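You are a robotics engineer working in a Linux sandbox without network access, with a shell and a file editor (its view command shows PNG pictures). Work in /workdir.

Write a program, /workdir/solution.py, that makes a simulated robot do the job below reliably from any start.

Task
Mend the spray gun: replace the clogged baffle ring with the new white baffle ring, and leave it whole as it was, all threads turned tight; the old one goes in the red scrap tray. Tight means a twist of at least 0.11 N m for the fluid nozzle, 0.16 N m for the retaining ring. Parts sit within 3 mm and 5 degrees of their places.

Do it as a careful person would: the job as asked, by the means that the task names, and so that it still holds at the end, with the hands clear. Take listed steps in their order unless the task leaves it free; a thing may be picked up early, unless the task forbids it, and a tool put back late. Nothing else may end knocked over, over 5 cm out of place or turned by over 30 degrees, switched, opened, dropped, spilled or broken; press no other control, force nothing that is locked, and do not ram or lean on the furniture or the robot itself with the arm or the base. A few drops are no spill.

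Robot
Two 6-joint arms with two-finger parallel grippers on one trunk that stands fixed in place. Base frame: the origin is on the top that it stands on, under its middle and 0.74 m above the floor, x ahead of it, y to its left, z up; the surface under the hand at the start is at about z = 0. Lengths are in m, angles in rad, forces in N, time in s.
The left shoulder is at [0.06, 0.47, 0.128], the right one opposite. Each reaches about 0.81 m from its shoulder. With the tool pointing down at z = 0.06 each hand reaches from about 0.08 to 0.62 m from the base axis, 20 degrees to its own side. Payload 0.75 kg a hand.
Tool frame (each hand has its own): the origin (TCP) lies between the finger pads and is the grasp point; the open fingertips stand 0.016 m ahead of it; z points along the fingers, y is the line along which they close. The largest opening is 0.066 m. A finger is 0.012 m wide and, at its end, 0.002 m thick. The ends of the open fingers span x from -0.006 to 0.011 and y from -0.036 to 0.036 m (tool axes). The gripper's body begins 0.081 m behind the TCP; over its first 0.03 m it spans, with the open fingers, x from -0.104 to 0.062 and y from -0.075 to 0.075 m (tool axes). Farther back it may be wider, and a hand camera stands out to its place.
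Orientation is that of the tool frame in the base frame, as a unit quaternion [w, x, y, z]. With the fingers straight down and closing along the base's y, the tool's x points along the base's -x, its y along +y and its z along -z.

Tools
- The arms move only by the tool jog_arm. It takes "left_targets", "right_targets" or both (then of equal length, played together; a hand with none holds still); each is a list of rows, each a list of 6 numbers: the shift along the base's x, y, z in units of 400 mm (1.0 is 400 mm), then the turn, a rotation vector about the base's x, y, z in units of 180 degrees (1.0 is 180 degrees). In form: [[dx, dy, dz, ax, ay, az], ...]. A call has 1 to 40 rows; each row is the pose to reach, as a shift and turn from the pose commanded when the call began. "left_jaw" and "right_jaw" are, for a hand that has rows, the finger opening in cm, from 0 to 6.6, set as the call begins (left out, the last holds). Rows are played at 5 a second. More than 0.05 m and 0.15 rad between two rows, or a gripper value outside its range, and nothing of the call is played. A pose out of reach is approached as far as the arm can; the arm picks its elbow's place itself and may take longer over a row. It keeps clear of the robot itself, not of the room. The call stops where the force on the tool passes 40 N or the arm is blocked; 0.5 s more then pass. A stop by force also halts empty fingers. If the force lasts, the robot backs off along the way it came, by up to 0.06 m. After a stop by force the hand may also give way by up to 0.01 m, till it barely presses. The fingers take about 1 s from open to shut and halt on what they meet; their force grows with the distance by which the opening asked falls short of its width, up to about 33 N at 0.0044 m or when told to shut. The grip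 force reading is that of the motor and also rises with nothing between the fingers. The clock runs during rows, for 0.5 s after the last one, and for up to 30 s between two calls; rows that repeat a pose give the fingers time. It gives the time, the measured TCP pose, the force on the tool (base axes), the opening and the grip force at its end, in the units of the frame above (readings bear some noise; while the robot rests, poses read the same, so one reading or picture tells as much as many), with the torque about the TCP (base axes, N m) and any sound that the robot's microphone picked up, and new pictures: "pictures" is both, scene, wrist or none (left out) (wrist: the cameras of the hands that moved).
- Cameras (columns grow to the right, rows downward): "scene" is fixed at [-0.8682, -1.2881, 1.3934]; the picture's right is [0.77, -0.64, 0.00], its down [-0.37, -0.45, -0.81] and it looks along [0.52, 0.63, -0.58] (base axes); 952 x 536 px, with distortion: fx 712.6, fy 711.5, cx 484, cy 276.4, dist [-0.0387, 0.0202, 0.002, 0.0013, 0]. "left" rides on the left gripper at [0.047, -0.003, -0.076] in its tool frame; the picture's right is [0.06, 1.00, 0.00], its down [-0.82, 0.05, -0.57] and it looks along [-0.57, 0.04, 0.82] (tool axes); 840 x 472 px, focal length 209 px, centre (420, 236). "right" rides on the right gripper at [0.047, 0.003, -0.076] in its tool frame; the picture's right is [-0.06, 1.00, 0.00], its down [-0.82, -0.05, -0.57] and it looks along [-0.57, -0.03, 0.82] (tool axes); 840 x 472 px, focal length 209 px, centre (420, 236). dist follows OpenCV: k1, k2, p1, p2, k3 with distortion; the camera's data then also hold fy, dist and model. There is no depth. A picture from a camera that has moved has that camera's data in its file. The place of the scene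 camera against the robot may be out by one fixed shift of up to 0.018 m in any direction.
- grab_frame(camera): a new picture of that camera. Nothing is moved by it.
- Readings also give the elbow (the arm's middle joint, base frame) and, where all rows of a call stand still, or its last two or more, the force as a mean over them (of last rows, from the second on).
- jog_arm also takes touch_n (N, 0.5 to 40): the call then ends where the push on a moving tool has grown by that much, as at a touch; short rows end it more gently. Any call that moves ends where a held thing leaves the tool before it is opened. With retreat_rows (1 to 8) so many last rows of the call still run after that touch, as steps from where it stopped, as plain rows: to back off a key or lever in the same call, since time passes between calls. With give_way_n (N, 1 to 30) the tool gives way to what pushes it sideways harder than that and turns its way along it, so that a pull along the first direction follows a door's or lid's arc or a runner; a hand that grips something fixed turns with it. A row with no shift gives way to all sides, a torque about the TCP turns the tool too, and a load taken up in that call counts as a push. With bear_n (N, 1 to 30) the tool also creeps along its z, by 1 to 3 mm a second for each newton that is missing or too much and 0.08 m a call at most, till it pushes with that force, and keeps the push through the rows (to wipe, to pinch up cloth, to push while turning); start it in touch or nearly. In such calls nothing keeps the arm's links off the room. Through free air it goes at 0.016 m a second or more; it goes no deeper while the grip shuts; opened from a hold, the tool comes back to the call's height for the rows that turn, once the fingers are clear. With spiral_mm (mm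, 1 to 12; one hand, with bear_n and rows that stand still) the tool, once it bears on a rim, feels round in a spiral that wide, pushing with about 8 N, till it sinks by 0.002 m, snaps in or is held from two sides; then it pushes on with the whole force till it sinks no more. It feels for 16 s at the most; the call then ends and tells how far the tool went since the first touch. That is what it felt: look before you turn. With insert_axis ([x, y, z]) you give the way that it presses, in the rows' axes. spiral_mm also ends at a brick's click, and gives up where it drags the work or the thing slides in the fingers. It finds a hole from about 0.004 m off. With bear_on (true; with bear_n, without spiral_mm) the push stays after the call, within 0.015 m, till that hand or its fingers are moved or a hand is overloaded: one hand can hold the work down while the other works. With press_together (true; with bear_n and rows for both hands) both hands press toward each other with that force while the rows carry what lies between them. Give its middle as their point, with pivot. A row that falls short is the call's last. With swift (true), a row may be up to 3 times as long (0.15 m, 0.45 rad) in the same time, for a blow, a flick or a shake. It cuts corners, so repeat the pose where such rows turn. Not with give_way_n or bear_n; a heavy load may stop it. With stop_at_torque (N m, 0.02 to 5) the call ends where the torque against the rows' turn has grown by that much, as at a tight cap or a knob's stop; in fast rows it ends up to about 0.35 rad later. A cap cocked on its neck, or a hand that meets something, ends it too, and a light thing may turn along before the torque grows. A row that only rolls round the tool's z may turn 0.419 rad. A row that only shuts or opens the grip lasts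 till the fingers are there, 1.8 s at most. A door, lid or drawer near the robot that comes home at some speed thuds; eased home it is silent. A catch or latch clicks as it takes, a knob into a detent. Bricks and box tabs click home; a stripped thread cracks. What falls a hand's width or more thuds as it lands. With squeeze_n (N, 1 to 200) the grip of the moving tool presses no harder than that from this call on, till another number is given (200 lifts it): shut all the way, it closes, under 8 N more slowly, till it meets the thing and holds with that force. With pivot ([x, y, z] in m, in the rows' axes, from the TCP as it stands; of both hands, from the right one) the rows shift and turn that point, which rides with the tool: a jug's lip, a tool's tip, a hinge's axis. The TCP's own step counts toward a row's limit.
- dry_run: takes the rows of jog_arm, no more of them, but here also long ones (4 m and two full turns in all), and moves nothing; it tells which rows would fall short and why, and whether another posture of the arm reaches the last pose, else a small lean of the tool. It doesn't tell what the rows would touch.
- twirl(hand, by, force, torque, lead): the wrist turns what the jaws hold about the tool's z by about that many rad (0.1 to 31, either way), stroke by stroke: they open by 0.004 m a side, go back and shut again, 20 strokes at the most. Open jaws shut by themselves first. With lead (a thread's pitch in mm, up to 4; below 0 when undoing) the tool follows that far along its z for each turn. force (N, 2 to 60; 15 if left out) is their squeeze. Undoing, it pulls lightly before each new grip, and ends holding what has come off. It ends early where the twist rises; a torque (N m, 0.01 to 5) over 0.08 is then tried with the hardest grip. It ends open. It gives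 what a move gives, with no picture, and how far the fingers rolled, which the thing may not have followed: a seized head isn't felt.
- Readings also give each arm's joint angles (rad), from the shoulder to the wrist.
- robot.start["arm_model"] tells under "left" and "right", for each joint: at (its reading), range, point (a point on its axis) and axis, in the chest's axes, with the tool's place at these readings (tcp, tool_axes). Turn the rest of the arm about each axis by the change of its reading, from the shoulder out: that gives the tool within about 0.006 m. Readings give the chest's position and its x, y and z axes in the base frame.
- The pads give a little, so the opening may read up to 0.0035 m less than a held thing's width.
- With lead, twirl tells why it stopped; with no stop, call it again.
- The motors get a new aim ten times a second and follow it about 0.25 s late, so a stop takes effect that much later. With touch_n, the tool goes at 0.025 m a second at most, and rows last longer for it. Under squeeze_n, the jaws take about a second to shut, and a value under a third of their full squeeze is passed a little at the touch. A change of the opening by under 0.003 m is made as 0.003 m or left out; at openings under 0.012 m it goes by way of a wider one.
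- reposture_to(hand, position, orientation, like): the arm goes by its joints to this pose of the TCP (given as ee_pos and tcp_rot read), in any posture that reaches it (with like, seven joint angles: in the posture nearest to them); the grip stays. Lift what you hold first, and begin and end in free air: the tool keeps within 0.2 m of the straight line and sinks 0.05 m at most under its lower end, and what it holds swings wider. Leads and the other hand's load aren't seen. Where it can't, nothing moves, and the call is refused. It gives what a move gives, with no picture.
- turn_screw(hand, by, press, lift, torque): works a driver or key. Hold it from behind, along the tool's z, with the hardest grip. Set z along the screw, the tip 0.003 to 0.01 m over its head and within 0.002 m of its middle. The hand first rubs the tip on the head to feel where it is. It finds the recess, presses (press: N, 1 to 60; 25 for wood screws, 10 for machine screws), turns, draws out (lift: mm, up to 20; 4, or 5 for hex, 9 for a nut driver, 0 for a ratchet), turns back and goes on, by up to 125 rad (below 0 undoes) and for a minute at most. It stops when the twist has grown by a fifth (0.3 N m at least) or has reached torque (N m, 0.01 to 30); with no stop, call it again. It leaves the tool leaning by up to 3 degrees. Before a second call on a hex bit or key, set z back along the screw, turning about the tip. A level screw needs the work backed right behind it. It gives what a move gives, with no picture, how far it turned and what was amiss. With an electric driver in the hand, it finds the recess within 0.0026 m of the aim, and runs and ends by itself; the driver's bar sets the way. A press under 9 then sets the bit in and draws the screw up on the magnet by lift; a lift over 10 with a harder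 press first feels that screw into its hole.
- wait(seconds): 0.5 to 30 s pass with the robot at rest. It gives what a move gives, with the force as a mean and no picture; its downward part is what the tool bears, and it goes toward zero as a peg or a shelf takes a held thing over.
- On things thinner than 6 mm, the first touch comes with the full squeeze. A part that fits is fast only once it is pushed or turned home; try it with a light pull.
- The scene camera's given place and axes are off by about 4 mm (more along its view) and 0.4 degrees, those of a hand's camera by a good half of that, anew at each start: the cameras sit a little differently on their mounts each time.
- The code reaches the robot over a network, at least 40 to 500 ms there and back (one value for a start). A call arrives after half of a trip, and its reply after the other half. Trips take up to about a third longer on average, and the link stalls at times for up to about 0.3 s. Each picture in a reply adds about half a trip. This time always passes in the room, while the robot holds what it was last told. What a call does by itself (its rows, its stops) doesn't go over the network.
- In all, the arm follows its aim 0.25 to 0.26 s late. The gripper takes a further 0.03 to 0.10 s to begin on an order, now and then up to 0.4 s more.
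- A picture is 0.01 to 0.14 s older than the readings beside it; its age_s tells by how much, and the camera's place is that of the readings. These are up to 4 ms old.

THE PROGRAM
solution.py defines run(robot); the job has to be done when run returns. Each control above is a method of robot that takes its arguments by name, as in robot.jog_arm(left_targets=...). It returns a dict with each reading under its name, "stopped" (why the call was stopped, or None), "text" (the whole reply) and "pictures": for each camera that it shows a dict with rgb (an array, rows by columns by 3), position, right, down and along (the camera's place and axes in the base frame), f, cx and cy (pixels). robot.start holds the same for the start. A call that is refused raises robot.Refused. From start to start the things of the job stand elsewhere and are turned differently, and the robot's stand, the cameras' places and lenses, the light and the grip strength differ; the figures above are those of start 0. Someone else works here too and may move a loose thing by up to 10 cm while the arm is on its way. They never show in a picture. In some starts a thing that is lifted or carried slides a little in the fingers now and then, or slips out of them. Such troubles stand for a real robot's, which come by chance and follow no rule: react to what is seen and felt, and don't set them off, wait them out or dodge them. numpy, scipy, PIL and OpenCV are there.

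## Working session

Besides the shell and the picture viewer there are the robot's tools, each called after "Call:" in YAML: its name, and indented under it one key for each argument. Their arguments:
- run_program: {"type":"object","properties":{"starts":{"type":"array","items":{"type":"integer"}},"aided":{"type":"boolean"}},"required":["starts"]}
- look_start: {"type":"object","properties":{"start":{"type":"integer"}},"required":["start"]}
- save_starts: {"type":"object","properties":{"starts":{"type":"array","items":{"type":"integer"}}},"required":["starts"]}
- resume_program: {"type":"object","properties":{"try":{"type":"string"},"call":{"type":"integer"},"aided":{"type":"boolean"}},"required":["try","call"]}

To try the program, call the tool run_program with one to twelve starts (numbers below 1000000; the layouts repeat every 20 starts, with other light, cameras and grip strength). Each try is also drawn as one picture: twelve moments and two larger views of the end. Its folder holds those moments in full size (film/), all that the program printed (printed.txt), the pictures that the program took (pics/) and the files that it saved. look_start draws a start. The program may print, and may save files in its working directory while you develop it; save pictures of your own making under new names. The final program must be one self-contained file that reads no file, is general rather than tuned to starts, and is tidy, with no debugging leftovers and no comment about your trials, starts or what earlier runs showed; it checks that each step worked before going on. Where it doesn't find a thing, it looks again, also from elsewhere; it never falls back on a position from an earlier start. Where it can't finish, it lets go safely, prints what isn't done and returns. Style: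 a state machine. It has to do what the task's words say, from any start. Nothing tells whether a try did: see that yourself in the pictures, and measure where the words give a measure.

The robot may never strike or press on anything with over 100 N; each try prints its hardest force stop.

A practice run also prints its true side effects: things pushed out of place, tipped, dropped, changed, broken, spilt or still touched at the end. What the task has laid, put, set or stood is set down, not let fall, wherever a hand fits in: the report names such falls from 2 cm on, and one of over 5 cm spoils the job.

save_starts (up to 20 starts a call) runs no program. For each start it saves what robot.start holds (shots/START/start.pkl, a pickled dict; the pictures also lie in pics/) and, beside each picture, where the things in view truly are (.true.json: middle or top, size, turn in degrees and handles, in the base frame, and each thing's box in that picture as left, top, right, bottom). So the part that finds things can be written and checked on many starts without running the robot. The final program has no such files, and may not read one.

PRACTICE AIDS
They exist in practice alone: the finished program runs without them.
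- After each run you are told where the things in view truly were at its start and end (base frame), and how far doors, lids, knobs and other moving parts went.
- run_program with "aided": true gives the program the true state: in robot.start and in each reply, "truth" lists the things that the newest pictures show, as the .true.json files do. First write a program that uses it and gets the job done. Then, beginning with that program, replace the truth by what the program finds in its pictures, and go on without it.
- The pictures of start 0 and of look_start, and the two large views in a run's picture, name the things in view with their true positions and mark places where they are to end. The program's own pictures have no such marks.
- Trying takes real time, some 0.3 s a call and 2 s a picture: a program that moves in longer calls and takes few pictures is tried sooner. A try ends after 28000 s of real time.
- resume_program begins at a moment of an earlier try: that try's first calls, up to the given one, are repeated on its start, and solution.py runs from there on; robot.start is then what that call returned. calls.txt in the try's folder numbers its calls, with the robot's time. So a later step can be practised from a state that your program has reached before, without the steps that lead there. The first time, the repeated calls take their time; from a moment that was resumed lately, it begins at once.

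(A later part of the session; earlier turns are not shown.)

```bash
cd /workdir; cat src/30_models.py src/40_arm.py
```

```text
# ------------------------------------------------------------------ things
# The gun's frame stands on the bench under the spray axis, with x away from the grip.
# A part's frame is at the middle of its underside.

class Station:
    """A thing on the bench that a hand takes its bearings from. It is looked for around patches
    of a colour that lie at `mark` in its frame, and looks the same after a turn by `period`."""

    def __init__(self, name, solids, colour, mark, period, floor):
        self.name, self.solids, self.colour, self.period = name, solids, colour, period
        self.mark, self.floor = np.array(mark) * MM, floor * MM


class Part:
    """A part of the gun's head. `postures` gives its solids for each tilt (in degrees) at which it can lie.
    In millimetres: its width between the pads; how far the fingertips stay above its underside; the heights
    of that underside on the gun where it is home, where it rests before it is screwed on, and where it clears
    all; and its place along the board. `contrast` is how well it stands out on the bench."""

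    def __init__(self, name, postures, width, tip, home, rest, clear, spot=0, tight=0.0, period=0, contrast=1.0):
        self.name, self.tight, self.period, self.contrast = name, tight, period * DEG, contrast
        self.postures = {tilt * DEG: solids for tilt, solids in postures.items()}
        self.solids, self.shape, *_ = postures.values()
        self.width, self.tip, self.home, self.rest, self.clear, self.spot = (
            np.array([width, tip, home, rest, clear, spot]) * MM)
        self.guided = self.rest + 0.2 * (self.clear - self.rest)       # below this it can only slide home
        self.radius = self.solids[0].radius
        self.hull = np.vstack([solid.hull for solid in self.solids])
        self.height = self.hull[:, 2].max()
        self.middle = UP * min(self.height / 2, self.tip + 5 * MM)

    def posture(self, pose):
        return min(self.postures, key=lambda tilt: abs(tilt - pose.tilt))

    def on_side(self, pose):
        return 0 < self.posture(pose) < np.pi

    def body(self, pose):
        return Body(self.postures[self.posture(pose)], pose)

    def turns(self):
        """The orientations in which it is looked for on the bench."""
        return [rot(UP * yaw) @ rot([tilt, 0, 0]) for tilt in self.postures
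                for yaw in (np.arange(0, 360, 30) * DEG if 0 < tilt < np.pi else [0.0])]

    def resting(self, R, point):
        """Its pose, turned by R, with its middle over a point and its lowest edge at that point's height."""
        return Pose(R, point - np.r_[(R @ self.middle)[:2], (self.hull @ R[2]).min()])

    def settled(self, pose, z):
        """How it comes to lie on a level at z when it is let go at a pose."""
        R = rot(unit(np.cross(UP, pose.R[:, 2])) * (self.posture(pose) - pose.tilt)) @ pose.R
        return self.resting(R, np.r_[pose(self.middle)[:2], z])

    def grasp(self, pose, heading, lean):
        """The tool's pose for taking it. On its side, it is taken across its axis."""
        if self.on_side(pose):
            heading += wrap(np.arctan2(pose.R[1, 2], pose.R[0, 2]) - heading, np.pi)
            point, deeper = pose(self.middle), np.clip(self.radius - 10 * MM, 0, 6 * MM)
        else:
            foot = pose.t - UP * self.height * bool(self.posture(pose))
            point, deeper = foot + UP * (self.tip + 5 * MM * (np.cos(lean) + abs(np.sin(lean)))), 0.0
        return Pose(downward(heading, lean), point) @ Pose(t=UP * deeper - PAD)


PAD = np.array([3, 0, 11]) * MM                                 # the middle of the pads, in the tool frame
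GUN = Station('spray gun', [
    Box((-128.3, 40.1), (-50, 50), (0, 9.5), 'vice', 3),
    Box((-114.2, -51.1), (15.4, 38.4), (8, 82.7), 'vice', 3.1), Box((-114.2, -51.1), (-15.4, -38.4), (8, 82.7), 'vice', 3.1),
    Box((-114, -49), (-15, 15), (60, 85)), Box((-150, 0), (-11, 11), (60, 90)), Box((-90, 0), (-8, 8), (100, 112)),
    Box((0, 40), (-10, 10), (40, 125)), Box((-112, -52), (-66, -58), (45, 55)), Drum(14, (12, 130))],
    'vice', (-55, 0, 30), 2 * np.pi, 9.5)
BOARD = Station('parts board', [Box((-110, 110), (-60, 60), (0, 8), 'wood', spacing=8)], 'wood', (0, 0, 8), np.pi, 8)
TRAY = Station('scrap tray', [Basin((-65, 65), (-50, 50), (0, 28), 'red', 3)], 'red', (0, 0, 20), np.pi, 4)
BENCH = Station('bench', [], None, (0, 0, 0), 0, 0)
POST = [Drum(18.2, (132, 144.6)), Drum(4.5, (145, 162)), Drum(4.04, (160, 165.1), 'metal', count=16)]
NECK = [Drum(18.2, (132, 144.6), 'metal')] + POST[1:]          # its rim is dependable only where it is bare
PIN = np.array([-75, 20, 14.5]) * MM                            # where the spare baffle sits on the board
PIN_RADIUS = 7.5 * MM

RING = Part('retaining ring',
            {0: [Drum(23.4, (0, 24), 'ring'), Drum(14.17, (23, 24), 'ring', 'bore')],
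             90: [Turned('ring', [(23.4, 0), (23.4, 24)])],
             180: [Drum(23.4, (24, 0), 'ring'), Drum(19, (1, 0), 'metal', 'bore')]},
            45.2, 5, 136.3, 141.3, 194, 82, tight=0.16)
CAP = Part('air cap',
           {0: [Drum(16.2, (0, 2.5), 'brass', 'bottom'), Drum(13.65, (2, 27.1), 'brass', 'far'),
                Drum(3.3, (26, 27.1), 'metal', 'bore', 16), Wedge((7.3, 13.1), (10.5, 12.9), (-3.8, 3.8), (27.1, 37.8)),
                Wedge((-7.3, -13.1), (-10.5, -12.9), (-3.8, 3.8), (27.1, 37.8))],
            **dict.fromkeys((96, 133), [Turned('brass', [(16.2, 0), (16.2, 2.5)], [(13.65, 2), (13.65, 27.1)])])},
           27, 11, 152.8, 152.8, 184, 33, period=180)
NOZZLE = Part('fluid nozzle',
              {0: [Drum(9.8, (0, 13.2), 'metal', 'far near bottom', 32), Drum(6, (13, 18)),
                   Drum(1.97, (20, 27.8), 'metal', count=16)],
               90: [Turned('metal', [(7, 0), (7, 13.2), (1.8, 22.5)], [(1.8, 22), (1.8, 27.8)])],      # its flanks mirror the bench
               119: [Turned('metal', [(9.2, 0), (9.2, 13.2)], [(6, 13), (1.8, 22.5), (1.8, 27.8)]), Drum(4.8, (1, 0), 'metal', 'bore', 20)]},
              18.5, 3, 152.8, 157.3, 168, -20, tight=0.11, contrast=0.62)
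OLD_BAFFLE, NEW_BAFFLE = (
    Part(name, {0: [Drum(16.5, (0, 8.4), 'metal', 'far'), Drum(5.04, (7, 8.4), 'metal', 'bore', 20), Holes(11.5, 1.7, 8.4)],
                90: [Turned('metal', [(16.5, 0), (16.5, 8.4)])],
                180: [Drum(16.5, (8.4, 0), 'metal', 'far'), Drum(5.04, (1, 0), 'metal', 'bore', 20)]},
         32, 2.3, 145, 145, 168, period=45)
    for name in ('clogged baffle ring', 'white baffle ring'))

MOUNTS = {'right': Pose(rot([-0.4683, -0.4975, 1.5752]), [0.047, 0.003, -0.076]),
          'left': Pose(rot([-0.4903, -0.4607, 1.4596]), [0.047, -0.003, -0.076])}


# --------------------------------------------------------------------- arm

class Trouble(Exception):
    """A step did not work."""


class Arm:
    """One arm, moved in joint space so that each joint's friction and sag can be allowed for."""

    JOINTS = [0, 1, 3, 4, 5, 6]
    STICTION = np.array([3.5, 12, 8, 3.5, 4.5, 4]) * 1e-3      # how far the aim leads a moving joint
    SCATTER = np.array([2, 4, 4, 2, 2.5, 2]) * 1e-3            # how well a joint that moves can be placed
    TOLERANCE = np.array([0.6 * DEG, 0.6 * DEG, 1.0 * DEG, 0.4 * MM, 0.4 * MM, 1.5 * MM])
    WRIST_STIFFNESS = 9.5                                       # N m per rad
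    FRICTION_N = 14                                             # an upward force over this is a true touch
    SUBSETS = [np.array(s) for s in itertools.product([False, True], repeat=6)]

    def __init__(self, robot, side):
        self.robot, self.side = robot, side
        model, chest = robot.start['arm_model'][side], np.array(robot.start['chest position'])
        self.rest, self.limits, points, axes = (np.array(model[key], float)[self.JOINTS]
                                                for key in ('at', 'range', 'point', 'axis'))
        self.signs = np.array([np.sign(axes[0, 2]), 1, 1, np.sign(axes[0, 2]), 1, np.sign(axes[0, 2])])    # the left arm is a mirror image
        self.rest, self.points, self.axes = self.rest * self.signs, points + chest, unit(axes) * self.signs[:, None]
        self.shoulder = self.points[1]
        self.rest_pose = Pose(Rotation.from_matrix(np.array(model['tool_axes']).T).as_matrix(), model['tcp'] + chest)
        self.error = np.zeros(6)                                # from the pose that is read to the true one
        self.sag = np.array([0, -16, -9, 0, 0, 0]) * 1e-3
        self.adrift = True                                      # whether the commanded pose is in doubt
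        self.take(robot.start)
        self.command, self.aim = Pose(downward(0), self.read.t), self.joints + self.sag

    def take(self, reply):
        self.posture = list(reply[self.side + '_joint angles'])
        self.joints = np.array(self.posture)[self.JOINTS] * self.signs
        self.gap = reply[self.side + '_finger_gap']
        self.torque = np.array(reply[self.side + '_wrist_torque'])
        self.leaning = reply[self.side + '_wrist_force'][2] > self.FRICTION_N
        self.read = self.forward(self.joints)[0]

    @property
    def pose(self):
        return self.read.nudged(self.error)

    def forward(self, joints):
        pose, axes, points = Pose(), [], []
        for angle, point, axis in zip(joints - self.rest, self.points, self.axes):
            axes.append(pose.R @ axis)
            points.append(pose(point))
            turn = rot(axis * angle)
            pose = pose @ Pose(turn, point - turn @ point)
        pose = pose @ self.rest_pose
        return pose, np.c_[axes, np.cross(axes, pose.t - np.array(points))].T

    def solve(self, pose, joints):
        """The joint readings at a true pose, next to the given ones; None where it is out of reach."""
        goal = Pose(rot(-self.error[:3]) @ pose.R, pose.t - self.error[3:])
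        for _ in range(25):
            there, jacobian = self.forward(joints)
            miss = goal.twist_from(there)
            if np.linalg.norm(miss) < 1e-5:
                joints = wrap(joints)
                inside = (joints > self.limits[:, 0] + 0.05) & (joints < self.limits[:, 1] - 0.05)
                return joints if inside.all() and 0.4 < joints[2] < 2.76 else None
            step = np.linalg.solve(jacobian.T @ jacobian + 1e-6 * np.eye(6), jacobian.T @ miss)
            joints = joints + step / max(1, abs(step).max() / 0.3)
        return None

    def reach(self, pose):
        """The joint readings at a true pose, in the elbow-up posture."""
        x, y, _ = pose.t - self.shoulder
        azimuth = np.arctan2(y, x)
        return self.solve(pose, np.array([azimuth, 0.2, 1.2, 0, 1.7, wrap(azimuth - pose.yaw)]))

    def anchor(self, pose):
        """Go to a pose in free air by an absolute order, so that the commanded pose is known."""
        x, y, z, w = Rotation.from_matrix(pose.R).as_quat()
        self.take(self.robot.reposture_to(hand=self.side, position=pose.t.tolist(), orientation=[w, x, y, z], like=self.posture))
        aim = self.solve(pose.nudged(self.error), self.joints)
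        self.command, self.aim, self.adrift = pose, self.joints if aim is None else aim, False

    def play(self, aims, jaw=None, **options):
        """Send joint aims as rows, with more between them where a step is too long."""
        if jaw is not None:
            options[self.side + '_jaw'] = round(float(jaw) * 100, 2)
        steps = [(self.aim, self.command)]
        for aim in aims:
            last, twist = steps[-1][0], self.forward(aim)[0].twist_from(steps[-1][1])
            count = int(max(np.linalg.norm(twist[:3]) / 0.142, np.linalg.norm(twist[3:]) / 0.04)) + 1
            steps += [(between, self.forward(between)[0]) for between in np.linspace(last, aim, count + 1)[1:]]
        for first in range(1, len(steps), 40):
            twists = [pose.twist_from(self.command) for _, pose in steps[first:first + 40]]
            rows = [np.r_[twist[3:] / 0.4, twist[:3] / np.pi].tolist() for twist in twists]
            reply = self.robot.jog_arm(**{self.side + '_targets': rows}, **options)
            self.take(reply)
            self.aim, self.command = steps[first:first + 40][-1]
            if reply['stopped']:
                self.aim, self.command, self.adrift = self.joints, self.read, True
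                raise Trouble(f'the {self.side} arm was stopped: {reply["stopped"]}')
            if np.linalg.norm(self.command.t - self.read.t) > 0.04:
                self.aim, self.command, self.adrift = self.joints, self.read, True
                self.anchor(self.read)
                raise Trouble(f'the {self.side} arm has fallen short')

    def follow(self, path, learn=0.25):
        """Run through joint positions, each joint's aim leading by its friction; end relaxed."""
        path = np.array(path)
        lead = np.clip(np.diff(path, axis=0, prepend=[self.joints]) / 1e-4, -1, 1) * self.STICTION
        aims = list(path + self.sag + lead)
        self.play(aims + [aims[-1]] * 2 + [path[-1] + self.sag])
        if not self.leaning:
            self.sag += learn * np.clip(path[-1] - self.joints, -0.015, 0.015)

    def glide(self, target, pace=25 * MM):
        """Take the tool along a straight line, while the wrist's joints turn evenly to where they end."""
        end, path = self.reach(target), []
        if end is None:
            raise Trouble(f'the {self.side} arm cannot reach {target.t.round(3)}')
        way = self.forward(end)[0].t - self.read.t
        count = int(max(np.linalg.norm(way) / pace, abs(end - self.joints).max() / 0.09)) + 1
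        for share in np.arange(1, count + 1) / count:
            joints = self.joints + share * (end - self.joints)
            for _ in range(5):
                there, jacobian = self.forward(joints)
                joints[:3] += np.linalg.lstsq(jacobian[3:, :3], self.read.t + share * way - there.t, rcond=0.02)[0]
            path.append(joints)
        self.follow(path)

    def miss(self, target):
        """How many tolerances the tool is from a pose."""
        return np.linalg.norm(target.twist_from(self.pose) / self.TOLERANCE)

    def trim(self, target, learn=0.25):
        """Make a small move with just those joints that promise the closest result."""
        jacobian = self.forward(self.joints)[1] / self.TOLERANCE[:, None]
        wanted = target.twist_from(self.pose) / self.TOLERANCE
        options = []
        for subset in self.SUBSETS:
            step = np.zeros(6)
            step[subset] = np.linalg.lstsq(jacobian[:, subset], wanted, rcond=None)[0]
            cost = ((wanted - jacobian @ step) ** 2).sum() + ((jacobian * self.SCATTER * subset) ** 2).sum()
            options.append((cost, step))
        step = min(options, key=lambda option: option[0])[1]
        count = 2 + int(np.linalg.norm(wanted[3:] * self.TOLERANCE[3:]) / (3 * MM))
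        if step.any():
            self.follow([self.joints + step * (k + 1) / count for k in range(count)], learn)
        return step.any()

    def settle(self, target, within=1.2, tries=6):
        """Trim until the tool is within so many tolerances of a pose, or just over what it comes down on."""
        if np.linalg.norm(target.t - self.pose.t) > 12 * MM or self.miss(target) > 40:
            self.glide(target)
        for _ in range(tries):
            if self.leaning:
                target = Pose(target.R, [*target.t[:2], self.pose.t[2] + 2 * MM])
            if self.miss(target) < within or not self.trim(target):
                break

    def stir(self, target, radius):
        """Spiral out from a pose, and back to it the other way round."""
        shares = np.linspace(0.15, 1, 13)
        offsets = radius * np.sqrt(shares) * np.exp(3.5j * np.pi * shares)
        path = [self.solve(target.shifted([offset.real, offset.imag, 0]), self.joints)
                for offset in [*offsets, *offsets[-2::-1], 0]]
        if all(joints is not None for joints in path):
            self.follow(path, learn=0)

    def roll(self, angle, press=0.0):
        """Turn the wrist alone (positive is clockwise from above), aiming `press` lower."""
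        down = np.linalg.solve(self.forward(self.joints)[1], [0, 0, 0, 0, 0, -press])
        count = int(abs(angle) / 0.14) + 1
        aims = [self.aim + down + np.eye(6)[5] * angle * (k + 1) / count for k in range(count)]
        self.play(aims)

    def effort(self):
        """The wrist's clockwise twist, friction included: by its motor, and by how far it trails its aim."""
        return (self.torque[2] + self.WRIST_STIFFNESS * (self.aim[5] - self.joints[5] - 0.004)) / 2

    def jaws(self, gap, squeeze=None):
        """Open to a gap, or shut with a force, holding still."""
        options = {'squeeze_n': squeeze} if squeeze else {}
        self.play([self.aim] * 6, jaw=gap, **options)
```

```bash
cd /workdir; cat src/45_eye.py src/50_shop.py
```

```text
class Hand(Arm):
    """An arm with its camera. The arm's readings are off by an amount that depends on its posture,
    so the hand keeps its corrections station by station."""

    GIVE = [0, 1.5 * DEG, 2 * DEG, 1.5 * MM, 0.4 * MM, 1.2 * MM]       # how a part may settle between the pads

    def __init__(self, robot, side):
        super().__init__(robot, side)
        self.mount, self.mounts = MOUNTS[side], []
        self.station, self.corrections = None, {}
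        self.bearing = self.error                               # the error at the last thorough look
        self.part = self.held = None                            # what it holds, and its body in the tool frame
        self.slid = False

    @property
    def camera(self):
        return self.pose @ self.mount

    def switch(self, station):
        self.corrections[self.station] = self.error, self.sag.copy()
        self.station = station
        self.error, self.sag = self.corrections.get(station, (self.error, self.sag))

    def view(self):
        """A new picture, with the fingers and what they hold measured and covered."""
        view = View(self.robot.grab_frame(camera=self.side)['pictures'][self.side])
        view.cover_fingers(self.mount, self.gap)
        if self.held:
            self.measure_held(view)
            view.cover(self.mount, self.held)
        return view

    def calibrate(self):
        """Find how the camera sits on its mount from the outline of the open fingers. Light and background
        can mislead, so this tells of success only once two pictures agree."""
        view = self.view()
        view.covered[:] = 0
        fingers = Body([Finger(1, self.gap), Finger(-1, self.gap)], Pose())
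        mount = view.fit(MOUNTS[self.side], Pose(), slack(0.15, 0.15, 2, 3), [fingers], COARSE)
        if fingers.seen(0.6, 20):
            self.mounts.append((fingers.support / fingers.edges, mount))
            share, self.mount = max(self.mounts, key=lambda entry: entry[0])
            return share > 0.85 and sum(np.linalg.norm(other.t - self.mount.t) < MM for _, other in self.mounts) > 1
        return False

    def hold(self, part, pose):
        """Note that the fingers have shut on a part that lay at a pose: they have drawn it square to the pads."""
        inside = self.pose.inv() @ pose
        inside = inside.nudged(np.r_[np.cross(inside.R[:, 2], unit(inside.R[:, 2] * [1, 0, 1])), 0, -inside.t[1], 0])
        self.part, self.held, self.slid = part, Body(part.body(pose).solids, inside, self.GIVE), False
        self.held.prior = inside

    def measure_held(self, view):
        """Follow the held part as it settles between the pads; where it fits badly, see if it has slid."""
        def sought(solids, pose, reach, prior=None):
            twist, score = view.search(self.mount, [Body(solids, pose)], np.array([0, 0, 0, reach[0], 0, reach[1]]) * MM,
                                       slack(1, 1, 0.7, 1))
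            body = Body(solids, pose.nudged(twist), self.GIVE)
            body.prior = prior or body.pose
            return score, body

        def fitted(body):
            view.fit(Pose(), self.mount, slack(), [body], FINE)
            return body

        pose, shape, middle = self.held.pose, self.part.shape, Pose(t=self.held.pose(self.part.middle))
        body = fitted(sought(self.held.solids, pose, (2, 1), self.held.prior)[1])
        if not body.seen(0.7, 15):
            stayed = fitted(sought(shape, body.pose, (2, 2))[1])
            swung = [middle @ Pose(rot([0, angle * DEG, 0])) @ middle.inv() @ pose for angle in range(-42, 43, 6)]
            moved = fitted(max((sought(shape, other, (12, 12)) for other in swung), key=lambda guess: guess[0])[1])
            if moved.seen(0.65, 20) and moved.support / moved.edges > stayed.support / (stayed.edges + 1) + 0.33:
                body, self.slid = moved, True
        if body.seen(0.4, 12):
            self.held = body

    def locate(self, view, station, known=None):
        """Look for a station all over a picture. Gives its pose or None, and corrects the tool's tilt and height."""
        self.error = self.error * [1, 1, 0, 0, 0, 1]
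        guesses, fits = [], []
        for patch in view.blobs(self.camera, station.colour, station.mark[2], 150)[:4]:
            centre = np.median(patch, axis=0)
            if 0.03 < centre[0] < 0.47 and abs(centre[1]) < 0.55 and (not known or np.linalg.norm(centre - known.t) < 0.22):
                for yaw in np.arange(0, station.period, 10 * DEG):
                    body = Body(station.solids, Pose.upright(*centre - rot(UP * yaw) @ station.mark, yaw))
                    twist, score = view.search(self.camera, [body], slack(xy=48), slack(xy=6), span=4.5)
                    guesses.append((score, body.pose.nudged(twist)))
        guesses = [pose for _, pose in sorted(guesses, key=lambda guess: -guess[0])[:6]]
        play = slack(2, 0, 0, 6)
        for pose in guesses + ([known] if known else []):
            body = Body(station.solids, pose, slack(0, 10, 40))
            body.pose = pose.nudged(view.search(self.camera, [body], slack(0, 6, 16), slack(0, 2, 2), span=2)[0])
            tool = view.fit(self.pose, self.mount, play, [body], MEDIUM if pose is known else COARSE[2:])
            surprise = ((tool.twist_from(self.pose) / (play + 1e-3)) ** 2).sum()
            if body.seen(0.38, 25):
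                fits.append((body.support - 0.4 * body.edges - 2 * surprise + 5 * (pose is known), body.pose, tool))
        if not fits:
            return None
        _, pose, tool = max(fits, key=lambda fit: fit[0])
        self.error = self.bearing = tool.twist_from(self.read)
        return pose


# ---------------------------------------------------------------- workshop

PLAY = {FINE[0]: slack(0.15, 0.3, 1, 1), MEDIUM[0]: slack(1, 1, 3, 3), COARSE[0]: slack(3, 2, 12, 6)}


class Workshop:
    """The two hands, what is known of the things on the bench, and how to look at them."""

    CRUISE = 0.24
    LEAFLET_TOP, LEAFLET_SLOPE = 0.265, 0.36
    FIXTURES = [(np.array(top), radius) for *top, radius in           # the robot's mast and the feet of its arms
                [(0, 0, 0.08, 0.05), (-0.02, 0, 0.7, 0.025), (0, 0.47, 0.17, 0.09), (0, -0.47, 0.17, 0.09)]]
    LOOKOUTS = [(0.18, 0.12, 0), (0.18, 0.3, 0), (0.32, 0.2, 0), (0.2, 0.0, 60), (0.25, 0.25, 90), (0.1, 0.25, 0)]

    def __init__(self, robot):
        self.robot = robot
        self.right, self.left = self.hands = Hand(robot, 'right'), Hand(robot, 'left')
        self.bodies = {BENCH: Body([], Pose())}     # station or part: its body
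        self.places = {}                            # part: its station, the hand that holds it, or None if lost
        self.leaflet = np.zeros((0, 2))             # points of the bench that the upright leaflet shuts off

    def parts_at(self, place):
        return [part for part in self.places if self.places[part] is place]

    def note(self, part, place, pose):
        self.places[part], self.bodies[part] = place, part.body(pose)

    def middle(self, part):
        return self.bodies[part].pose(part.middle)

    def neighbours(self, part):
        """The other parts that lie about, or did when they were last seen."""
        return [other for other in self.places if other is not part and self.bodies[other].pose.t[2] < 0.05]

    def on_gun(self, z, yaw=0.0):
        return self.bodies[GUN].pose @ Pose.upright(0, 0, z, yaw)

    def support(self, point):
        """Where a part at a point of the bench would belong, and at what height it would lie."""
        for station in (BOARD, TRAY, GUN):
            plate, local = station.solids[0], self.bodies[station].pose.inv()(point)
            if station is BOARD and np.linalg.norm((local - PIN)[:2]) < 6 * MM:
                return BOARD, PIN[2]
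            if (plate.low < local)[:2].all() and (local < plate.high)[:2].all():
                return BENCH if station is GUN else station, station.floor
        return BENCH, 0.0

    def clearance(self, part, point):
        """The room between a part at a point of the bench and the other things there."""
        others = [(self.middle(other), other.radius) for other in self.neighbours(part)] + self.FIXTURES
        if part is not NEW_BAFFLE:
            others.append((self.bodies[BOARD].pose(PIN), PIN_RADIUS))
        if self.support(point)[0] is BENCH and len(self.leaflet):
            others.append((self.leaflet[np.linalg.norm(self.leaflet - point[:2], axis=1).argmin()], 20 * MM))
        return min(np.linalg.norm(middle[:2] - point[:2]) - radius for middle, radius in others) - part.radius

    # -- looking

    def sight(self, hand, station):
        """Take a picture and place the station by it, with all that is on it."""
        if station is BENCH:
            self.level(hand)
            return True
        known = self.bodies[station].pose if station in self.bodies else None
        pose = hand.locate(hand.view(), station, known)
        if pose and known:
            pose = Pose.upright(*pose.t, known.yaw + wrap(pose.yaw - known.yaw, station.period))
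            for part in self.parts_at(station):
                self.bodies[part].pose = pose @ known.inv() @ self.bodies[part].pose
        if pose:
            self.bodies[station] = Body(station.solids, pose)
        return pose is not None

    def level(self, hand):
        """Over the bare bench, what is in sight of the stations tells the hand's tilt and height."""
        stations = [Body(station.solids, self.bodies[station].pose, slack(0, 4, 12)) for station in (GUN, BOARD, TRAY)]
        tool = hand.view().fit(hand.pose, hand.mount, slack(1, 0, 0, 3), stations, COARSE)
        if sum(body.support for body in stations) > 30:
            hand.error = hand.bearing = tool.twist_from(hand.read)

    def find_leaflet(self, hand):
        """Level the hand by any station in sight, and note what is seen of the leaflet."""
        view = hand.view()
        any(hand.locate(view, station) for station in (GUN, BOARD, TRAY))
        for patch in view.blobs(hand.camera, 'paper', 0, 3000):
            points = np.unique(patch[:, :2].round(2), axis=0)
            self.leaflet = np.vstack([self.leaflet, points[(abs(points - [0.44, 0]) < [0.17, 0.42]).all(axis=1)]])

    def lookouts(self, hand):
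        """Take the hand to one place after another from which it sees its side of the bench."""
        mirror = 1 if hand is self.left else -1
        self.retire(self.left if hand is self.right else self.right)
        for x, y, heading in self.LOOKOUTS:
            pose = Pose(downward(-mirror * heading * DEG), [x, mirror * y, 0.27])
            if hand.reach(pose) is not None:
                hand.glide(pose)
                yield

    def find(self, hand, station):
        """Look for a station from where the hand is, then from elsewhere."""
        if not any(self.sight(hand, station) for _ in itertools.chain([None], self.lookouts(hand))):
            raise Trouble(f'the {station.name} is not to be seen')

    def look(self, hand, focus=None, reaches=MEDIUM):
        """Correct the hand's pose against its station; measure the part in focus and tell if it is seen."""
        view, station = hand.view(), hand.station
        base, target = self.bodies[station], [self.bodies[focus]] if focus else []
        parts = self.parts_at(station)
        others = [self.bodies[part] for part in parts if part is not focus]
        if station is GUN:
            others.insert(0, Body(POST if parts else NECK, base.pose))
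        else:
            others = [body.shadow() for body in others]
        fixed, veil = [base] + others, [body.shadow() for body in target]

        def fitted(bodies, schedule, start):
            prior = hand.read.nudged(hand.bearing) if reaches is FINE else hand.pose
            return view.fit(prior, hand.mount, PLAY[reaches[0]], bodies, schedule, start)

        if reaches is FINE:
            tool = fitted(fixed + veil, FINE, hand.pose)
        else:
            options = []
            for start in (hand.pose, fitted([base] + [body.shadow() for body in others] + veil, reaches, hand.pose)):
                if station is GUN:
                    start = self.centre_head(view, start, hand.mount, others + target, reaches is COARSE)
                tool = fitted(fixed + (target if station is GUN else veil), MEDIUM[2:], start)
                options.append((sum(body.support for body in fixed + target) - 2 * len(options), base.seen(0.3, 10), tool))
            _, steady, tool = max(options, key=lambda option: option[0])
            if not steady and station is not BENCH:
                raise Trouble(f'the {station.name} is not where it was')
        seen = False
        if focus:
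            body, before = target[0], target[0].pose
            self.aim_at(view, tool @ hand.mount, focus, fixed, reaches is FINE)
            closer = fitted(fixed + target, FINE, tool)
            seen = body.seen(0.3 if station is GUN else 0.4 * focus.contrast, 12)
            body.slack, body.prior = slack(), None
            tool, body.pose = (closer, body.pose) if seen else (tool, before)
        hand.error = tool.twist_from(hand.read)
        if reaches is not FINE:
            hand.bearing = hand.error
        return seen

    @staticmethod
    def centre_head(view, tool, mount, head, wide):
        """The vice alone leaves the tilt in doubt: swing the tool about its foot till the head fits too."""
        for reach, step, span in [(slack(7, z=6), slack(0.4, z=3), 2)] * wide + [(slack(1.2), slack(0.2), 1)]:
            twist, score = view.search(tool @ mount, head, reach, step, span=span)
            if score > 0.2:
                tool = head[0].pose @ head[0].pose.nudged(twist).inv() @ tool
        return tool

    def aim_at(self, view, camera, part, others, fine):
        """Give a part its slack, and bring its outline close to where the picture shows it."""
        body = self.bodies[part]
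        turn = bool(part.period or part.on_side(body.pose)) * (6 if fine else 21)
        if self.places[part] is GUN:
            body.pose = body.prior = Pose.upright(*self.on_gun(body.pose.t[2]).t, body.pose.yaw)
            body.slack = slack(0.5, turn, 0.2, 0.7 if fine else 2)
            reach = slack(0, turn, 0.5, 1.5 if fine else 6)
        else:
            body.slack = slack(0, turn, 3, 0.3)
            reach = slack(0, turn, 2 if fine else 10, 0)
        twist, _ = view.search(camera, [body], reach, slack(1, 3, 0.5, 0.5), others)
        body.pose = body.pose.nudged(twist)

    def watch(self, hand, part, reaches=MEDIUM):
        """Look, and insist on seeing the part."""
        if not self.look(hand, part, reaches) and not self.look(hand, part, COARSE):
            if self.places[part] is not GUN:
                self.places[part] = None
            raise Trouble(f'the {part.name} is not where it was')

    def spot(self, hand, part, near=False):
        """Search the bench under the camera for a part, or just near to where it was, and note how it lies."""
        view, camera, guesses, fits = hand.view(), hand.camera, {tilt: [] for tilt in part.postures}, []
        scenery = [self.bodies[GUN].shadow()]
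        self.cover_known(view, camera, part)
        centre = self.middle(part) if near else (camera.t + hand.pose.t) / 2
        for tile in grid(slack(xy=30 if near else 150), slack(xy=30)):
            point = centre + tile[3:]
            point[2] = self.support(point)[1]
            for R in part.turns():
                body = part.body(part.resting(R, point))
                twist, score = view.search(camera, [body], slack(xy=16), slack(xy=2), scenery, span=1.5)
                guesses[part.posture(body.pose)].append((score, R, point + twist[3:]))
        for candidates in guesses.values():
            taken = []
            for _, R, point in sorted(candidates, key=lambda guess: -guess[0]):
                if len(taken) == 6:
                    break
                if (point[0] < 0.5 and self.clearance(part, point) > -8 * MM
                        and sum(np.linalg.norm(point - other) < 6 * MM for other in taken) < 2):
                    taken.append(point)
                    body = part.body(part.resting(R, np.r_[point[:2], self.support(point)[1]]))
                    turn = 20 if part.on_side(body.pose) else part.period / 2 / DEG
                    twist, _ = view.search(camera, [body], slack(0, turn, 4), slack(1, 5, 0.8), scenery)
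                    body.pose, body.slack = body.pose.nudged(twist), slack(0, turn / 4, 3, 3)
                    view.fit(hand.pose, hand.mount, slack(), [body] + scenery, FINE)
                    if body.seen(0.5 * part.contrast, 24):
                        as_before = 3 * near * body.pose.R[:, 2] @ self.bodies[part].pose.R[:, 2]
                        fits.append((body.support - 0.4 * part.contrast * body.edges + as_before, body.pose))
        if fits:
            pose = max(fits, key=lambda fit: fit[0])[1]
            place, z = self.support(pose(part.middle))
            ray, level = pose(part.middle) - camera.t, part.resting(pose.R, UP * z)(part.middle)[2]
            self.note(part, place, pose.shifted(ray * ((level - camera.t[2]) / ray[2] - 1)))
        return bool(fits)

    def cover_known(self, view, camera, part):
        """Mask the edges that belong to other things than the part."""
        for station in (BOARD, TRAY, GUN):
            view.paint(camera.inv()(self.bodies[station].pose(station.solids[0].hull)), None)
        for other in self.neighbours(part):
            view.paint(camera.inv()(self.bodies[other].pose(other.hull)), edge=5)
        if part is not NEW_BAFFLE:
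            pin = [circle(8) * PIN_RADIUS + PIN + UP * z for z in (-6 * MM, 6 * MM)]
            view.paint(camera.inv()(self.bodies[BOARD].pose(np.vstack(pin))), edge=5)

    def review(self, hand):
        """See that the parts at the hand's station are still in their places; look round for those that are not."""
        for part in self.parts_at(hand.station):
            if not self.look(hand, part, COARSE) and self.bodies[part].edges > 25 and not self.spot(hand, part):
                self.places[part] = None

    def confirm(self, hand, part):
        """Look at a spotted part from other sides till two views agree on how it lies."""
        for _ in range(3):
            before, middle = self.bodies[part].pose, self.middle(part)
            if not (self.hover(hand, middle, hand.pose.yaw + 90 * DEG) and self.spot(hand, part, near=True)):
                break
            pose = self.bodies[part].pose
            if (part.posture(pose) == part.posture(before) and abs(pose.R[:, 2] @ before.R[:, 2]) > 0.9
                    and np.linalg.norm(self.middle(part) - middle) < 0.02):
                return True
        return False

    def seek(self, hand, part):
        """Search for a lost part: where it was last, then ever farther from there."""
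        last = self.bodies[part].pose
        if np.linalg.norm(last.t - self.on_gun(part.clear).t) < 0.08:
            self.visit_gun(hand, part)
            for z in np.arange(part.rest, part.clear, 10 * MM):
                self.note(part, GUN, Pose.upright(*self.on_gun(z).t, last.yaw))
                if self.look(hand, part, COARSE) and self.bodies[part].seen(0.55, 20):
                    return
            self.note(part, None, last)
        self.rise(hand)
        hand.jaws(0.066)
        points = [last.t + step[3:] for step in grid(slack(xy=400), slack(xy=100))]
        points = [point for point in points if 0.06 < point[0] < 0.42 and abs(point[1]) < 0.55]
        for point in sorted(points, key=lambda point: np.linalg.norm(point - last.t)):
            if self.hover(hand, point, 0.0) and self.spot(hand, part) and self.confirm(hand, part):
                return
            self.note(part, None, last)
        raise Trouble(f'the {part.name} is nowhere to be seen')

    # -- getting about

    def rise(self, hand):
        """Go straight up, out of harm's way, as far as the arm reaches."""
        for z in np.arange(self.CRUISE, hand.pose.t[2] + 0.005, -0.005):
            target = Pose(hand.pose.R, [*hand.pose.t[:2], z])
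            joints = hand.reach(target)
            if joints is not None and joints[2] > 0.55:
                return hand.glide(target)

    @staticmethod
    def travel(hand, pose):
        """Go to a pose without sinking before the hand is over it."""
        over = Pose(pose.R, [*pose.t[:2], hand.pose.t[2]])
        if over.t[2] > pose.t[2] and np.linalg.norm(over.t - hand.pose.t) > 0.04 and hand.reach(over) is not None:
            hand.glide(over)
        hand.glide(pose)

    def retire(self, hand):
        """Take a hand to its own side of the bench."""
        home = hand.shoulder * [0, 0.9, 0] + [0.25, 0, 0.29]
        if np.linalg.norm(hand.pose.t - home) > 0.04:
            self.rise(hand)
            hand.switch(None)
            hand.glide(Pose(downward(0), home))

    def visit(self, hand, station, vantage):
        """Go to the pose `vantage()` over a station, and take bearings there."""
        if hand.station is not station:
            if station is GUN:
                self.retire(self.left if hand is self.right else self.right)
            self.rise(hand)
            hand.switch(station)
        elif np.linalg.norm((vantage().t - hand.pose.t)[:2]) > 0.01:
            self.rise(hand)
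        for _ in range(3):
            self.travel(hand, vantage())
            self.find(hand, station)
            if np.linalg.norm(vantage().t - hand.pose.t) < 0.035:
                return
        raise Trouble(f'the {hand.side} hand does not get over the {station.name}')

    def hover(self, hand, point, heading):
        """Bring the hand over a point of the bench, low and near to a heading if there is room; tell if it could."""
        for z, turn in itertools.product((0.1, 0.16, self.CRUISE), (0, 45, -45, 90, -90, 135, -135, 180)):
            low, high = (Pose(downward(heading + turn * DEG), [*point[:2], level]) for level in (z, self.CRUISE))
            if self.ease(hand, low) + self.ease(hand, high) < 3 and not self.crowding(low, RING):
                self.rise(hand)
                hand.switch(BENCH)
                hand.glide(high)
                hand.glide(low)
                self.level(hand)
                return True
        return False

    def ease(self, hand, pose):
        """What speaks against a tool pose: an elbow or a wrist near its stops. Infinite out of reach."""
        joints = hand.reach(pose)
        if joints is None:
            return np.inf
        return 10 * (max(0, abs(joints[2] - 1.7) - 0.9) + max(0, abs(joints[5]) - 2.6) + max(0, joints[4] - 2.05))

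    def strain_at_gun(self, hand, pose):
        """`ease`, and how badly the camera sees the vice: it is best seen to one side of the hand,
        and leaves the picture as the camera's side of the hand goes down."""
        aslant = abs(wrap(pose.yaw - self.bodies[GUN].pose.yaw - np.pi))
        return self.ease(hand, pose) + abs(aslant - 90 * DEG) / (45 * DEG) + 10 * max(0, -pose.R[2, 0] - 0.25)

    def stance(self, hand, part):
        """The heading and the least lean with which a hand works on a part at the gun."""
        best = (np.inf,)
        for lean in np.array([0, -8, 8, -16, 16, -24, 24, -32, -40]) * DEG:
            for heading in HEADINGS if best[0] > abs(lean) / (8 * DEG) else []:
                pose = Pose(downward(heading, lean), self.on_gun(part.clear + 0.04).t)
                best = min(best, (self.strain_at_gun(hand, pose) + abs(lean) / (8 * DEG), heading, lean))
        if best[0] == np.inf:
            raise Trouble(f'the gun is out of reach for the {hand.side} arm')
        return best[1:]

    def visit_gun(self, hand, part):
        stance = self.stance(hand, part)
        self.visit(hand, GUN, lambda: Pose(downward(*stance), self.on_gun(part.clear + 0.04).t))
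        return stance

    def crowding(self, pose, part):
        """How far the gripper at a pose cuts into a margin around the gun, the other parts, the leaflet
        and the robot's own posts."""
        half = part.width / 2 / MM + 7
        probes = [[3, half, 14, 4], [2, half + 6, -4, 10], [0, half + 14, -22, 16], [0, 65, -95, 15], [50, 0, -85, 20],
                  [-92, 0, -97, 16], [-55, 0, -97, 16], [0, 0, -150, 40], [0, 0, -200, 45]]
        probes = np.array(probes + [[x, -y, z, r] for x, y, z, r in probes[:4]]) * MM
        points = pose(probes[:, :3])
        gun = self.bodies[GUN].pose
        posts = [(gun([x * MM, 0, top * MM]), radius * MM)
                 for x, top, radius in [(0, 191, 25), (22, 125, 22), (-40, 112, 20), (-82, 112, 50), (-130, 95, 22)]]
        posts += [(np.r_[self.middle(other)[:2], self.bodies[other].pose(other.hull)[:, 2].max()], other.radius)
                  for other in self.neighbours(part)]
        posts.append((self.bodies[BOARD].pose(PIN + UP * 7 * MM), PIN_RADIUS * (part is not NEW_BAFFLE)))
        posts += self.FIXTURES
        gaps = [np.maximum(np.linalg.norm((points - top)[:, :2], axis=1) - radius, points[:, 2] - top[2]) for top, radius in posts]
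        if len(self.leaflet):
            feet = points[:, None, :2] - points[:, None, 2:] * [self.LEAFLET_SLOPE, 0]
            gaps.append(np.maximum(np.linalg.norm(feet - self.leaflet, axis=2).min(axis=1), points[:, 2] - self.LEAFLET_TOP))
        return max(0, 12 * MM - (gaps - probes[:, 3]).min()) / (3 * MM)
```

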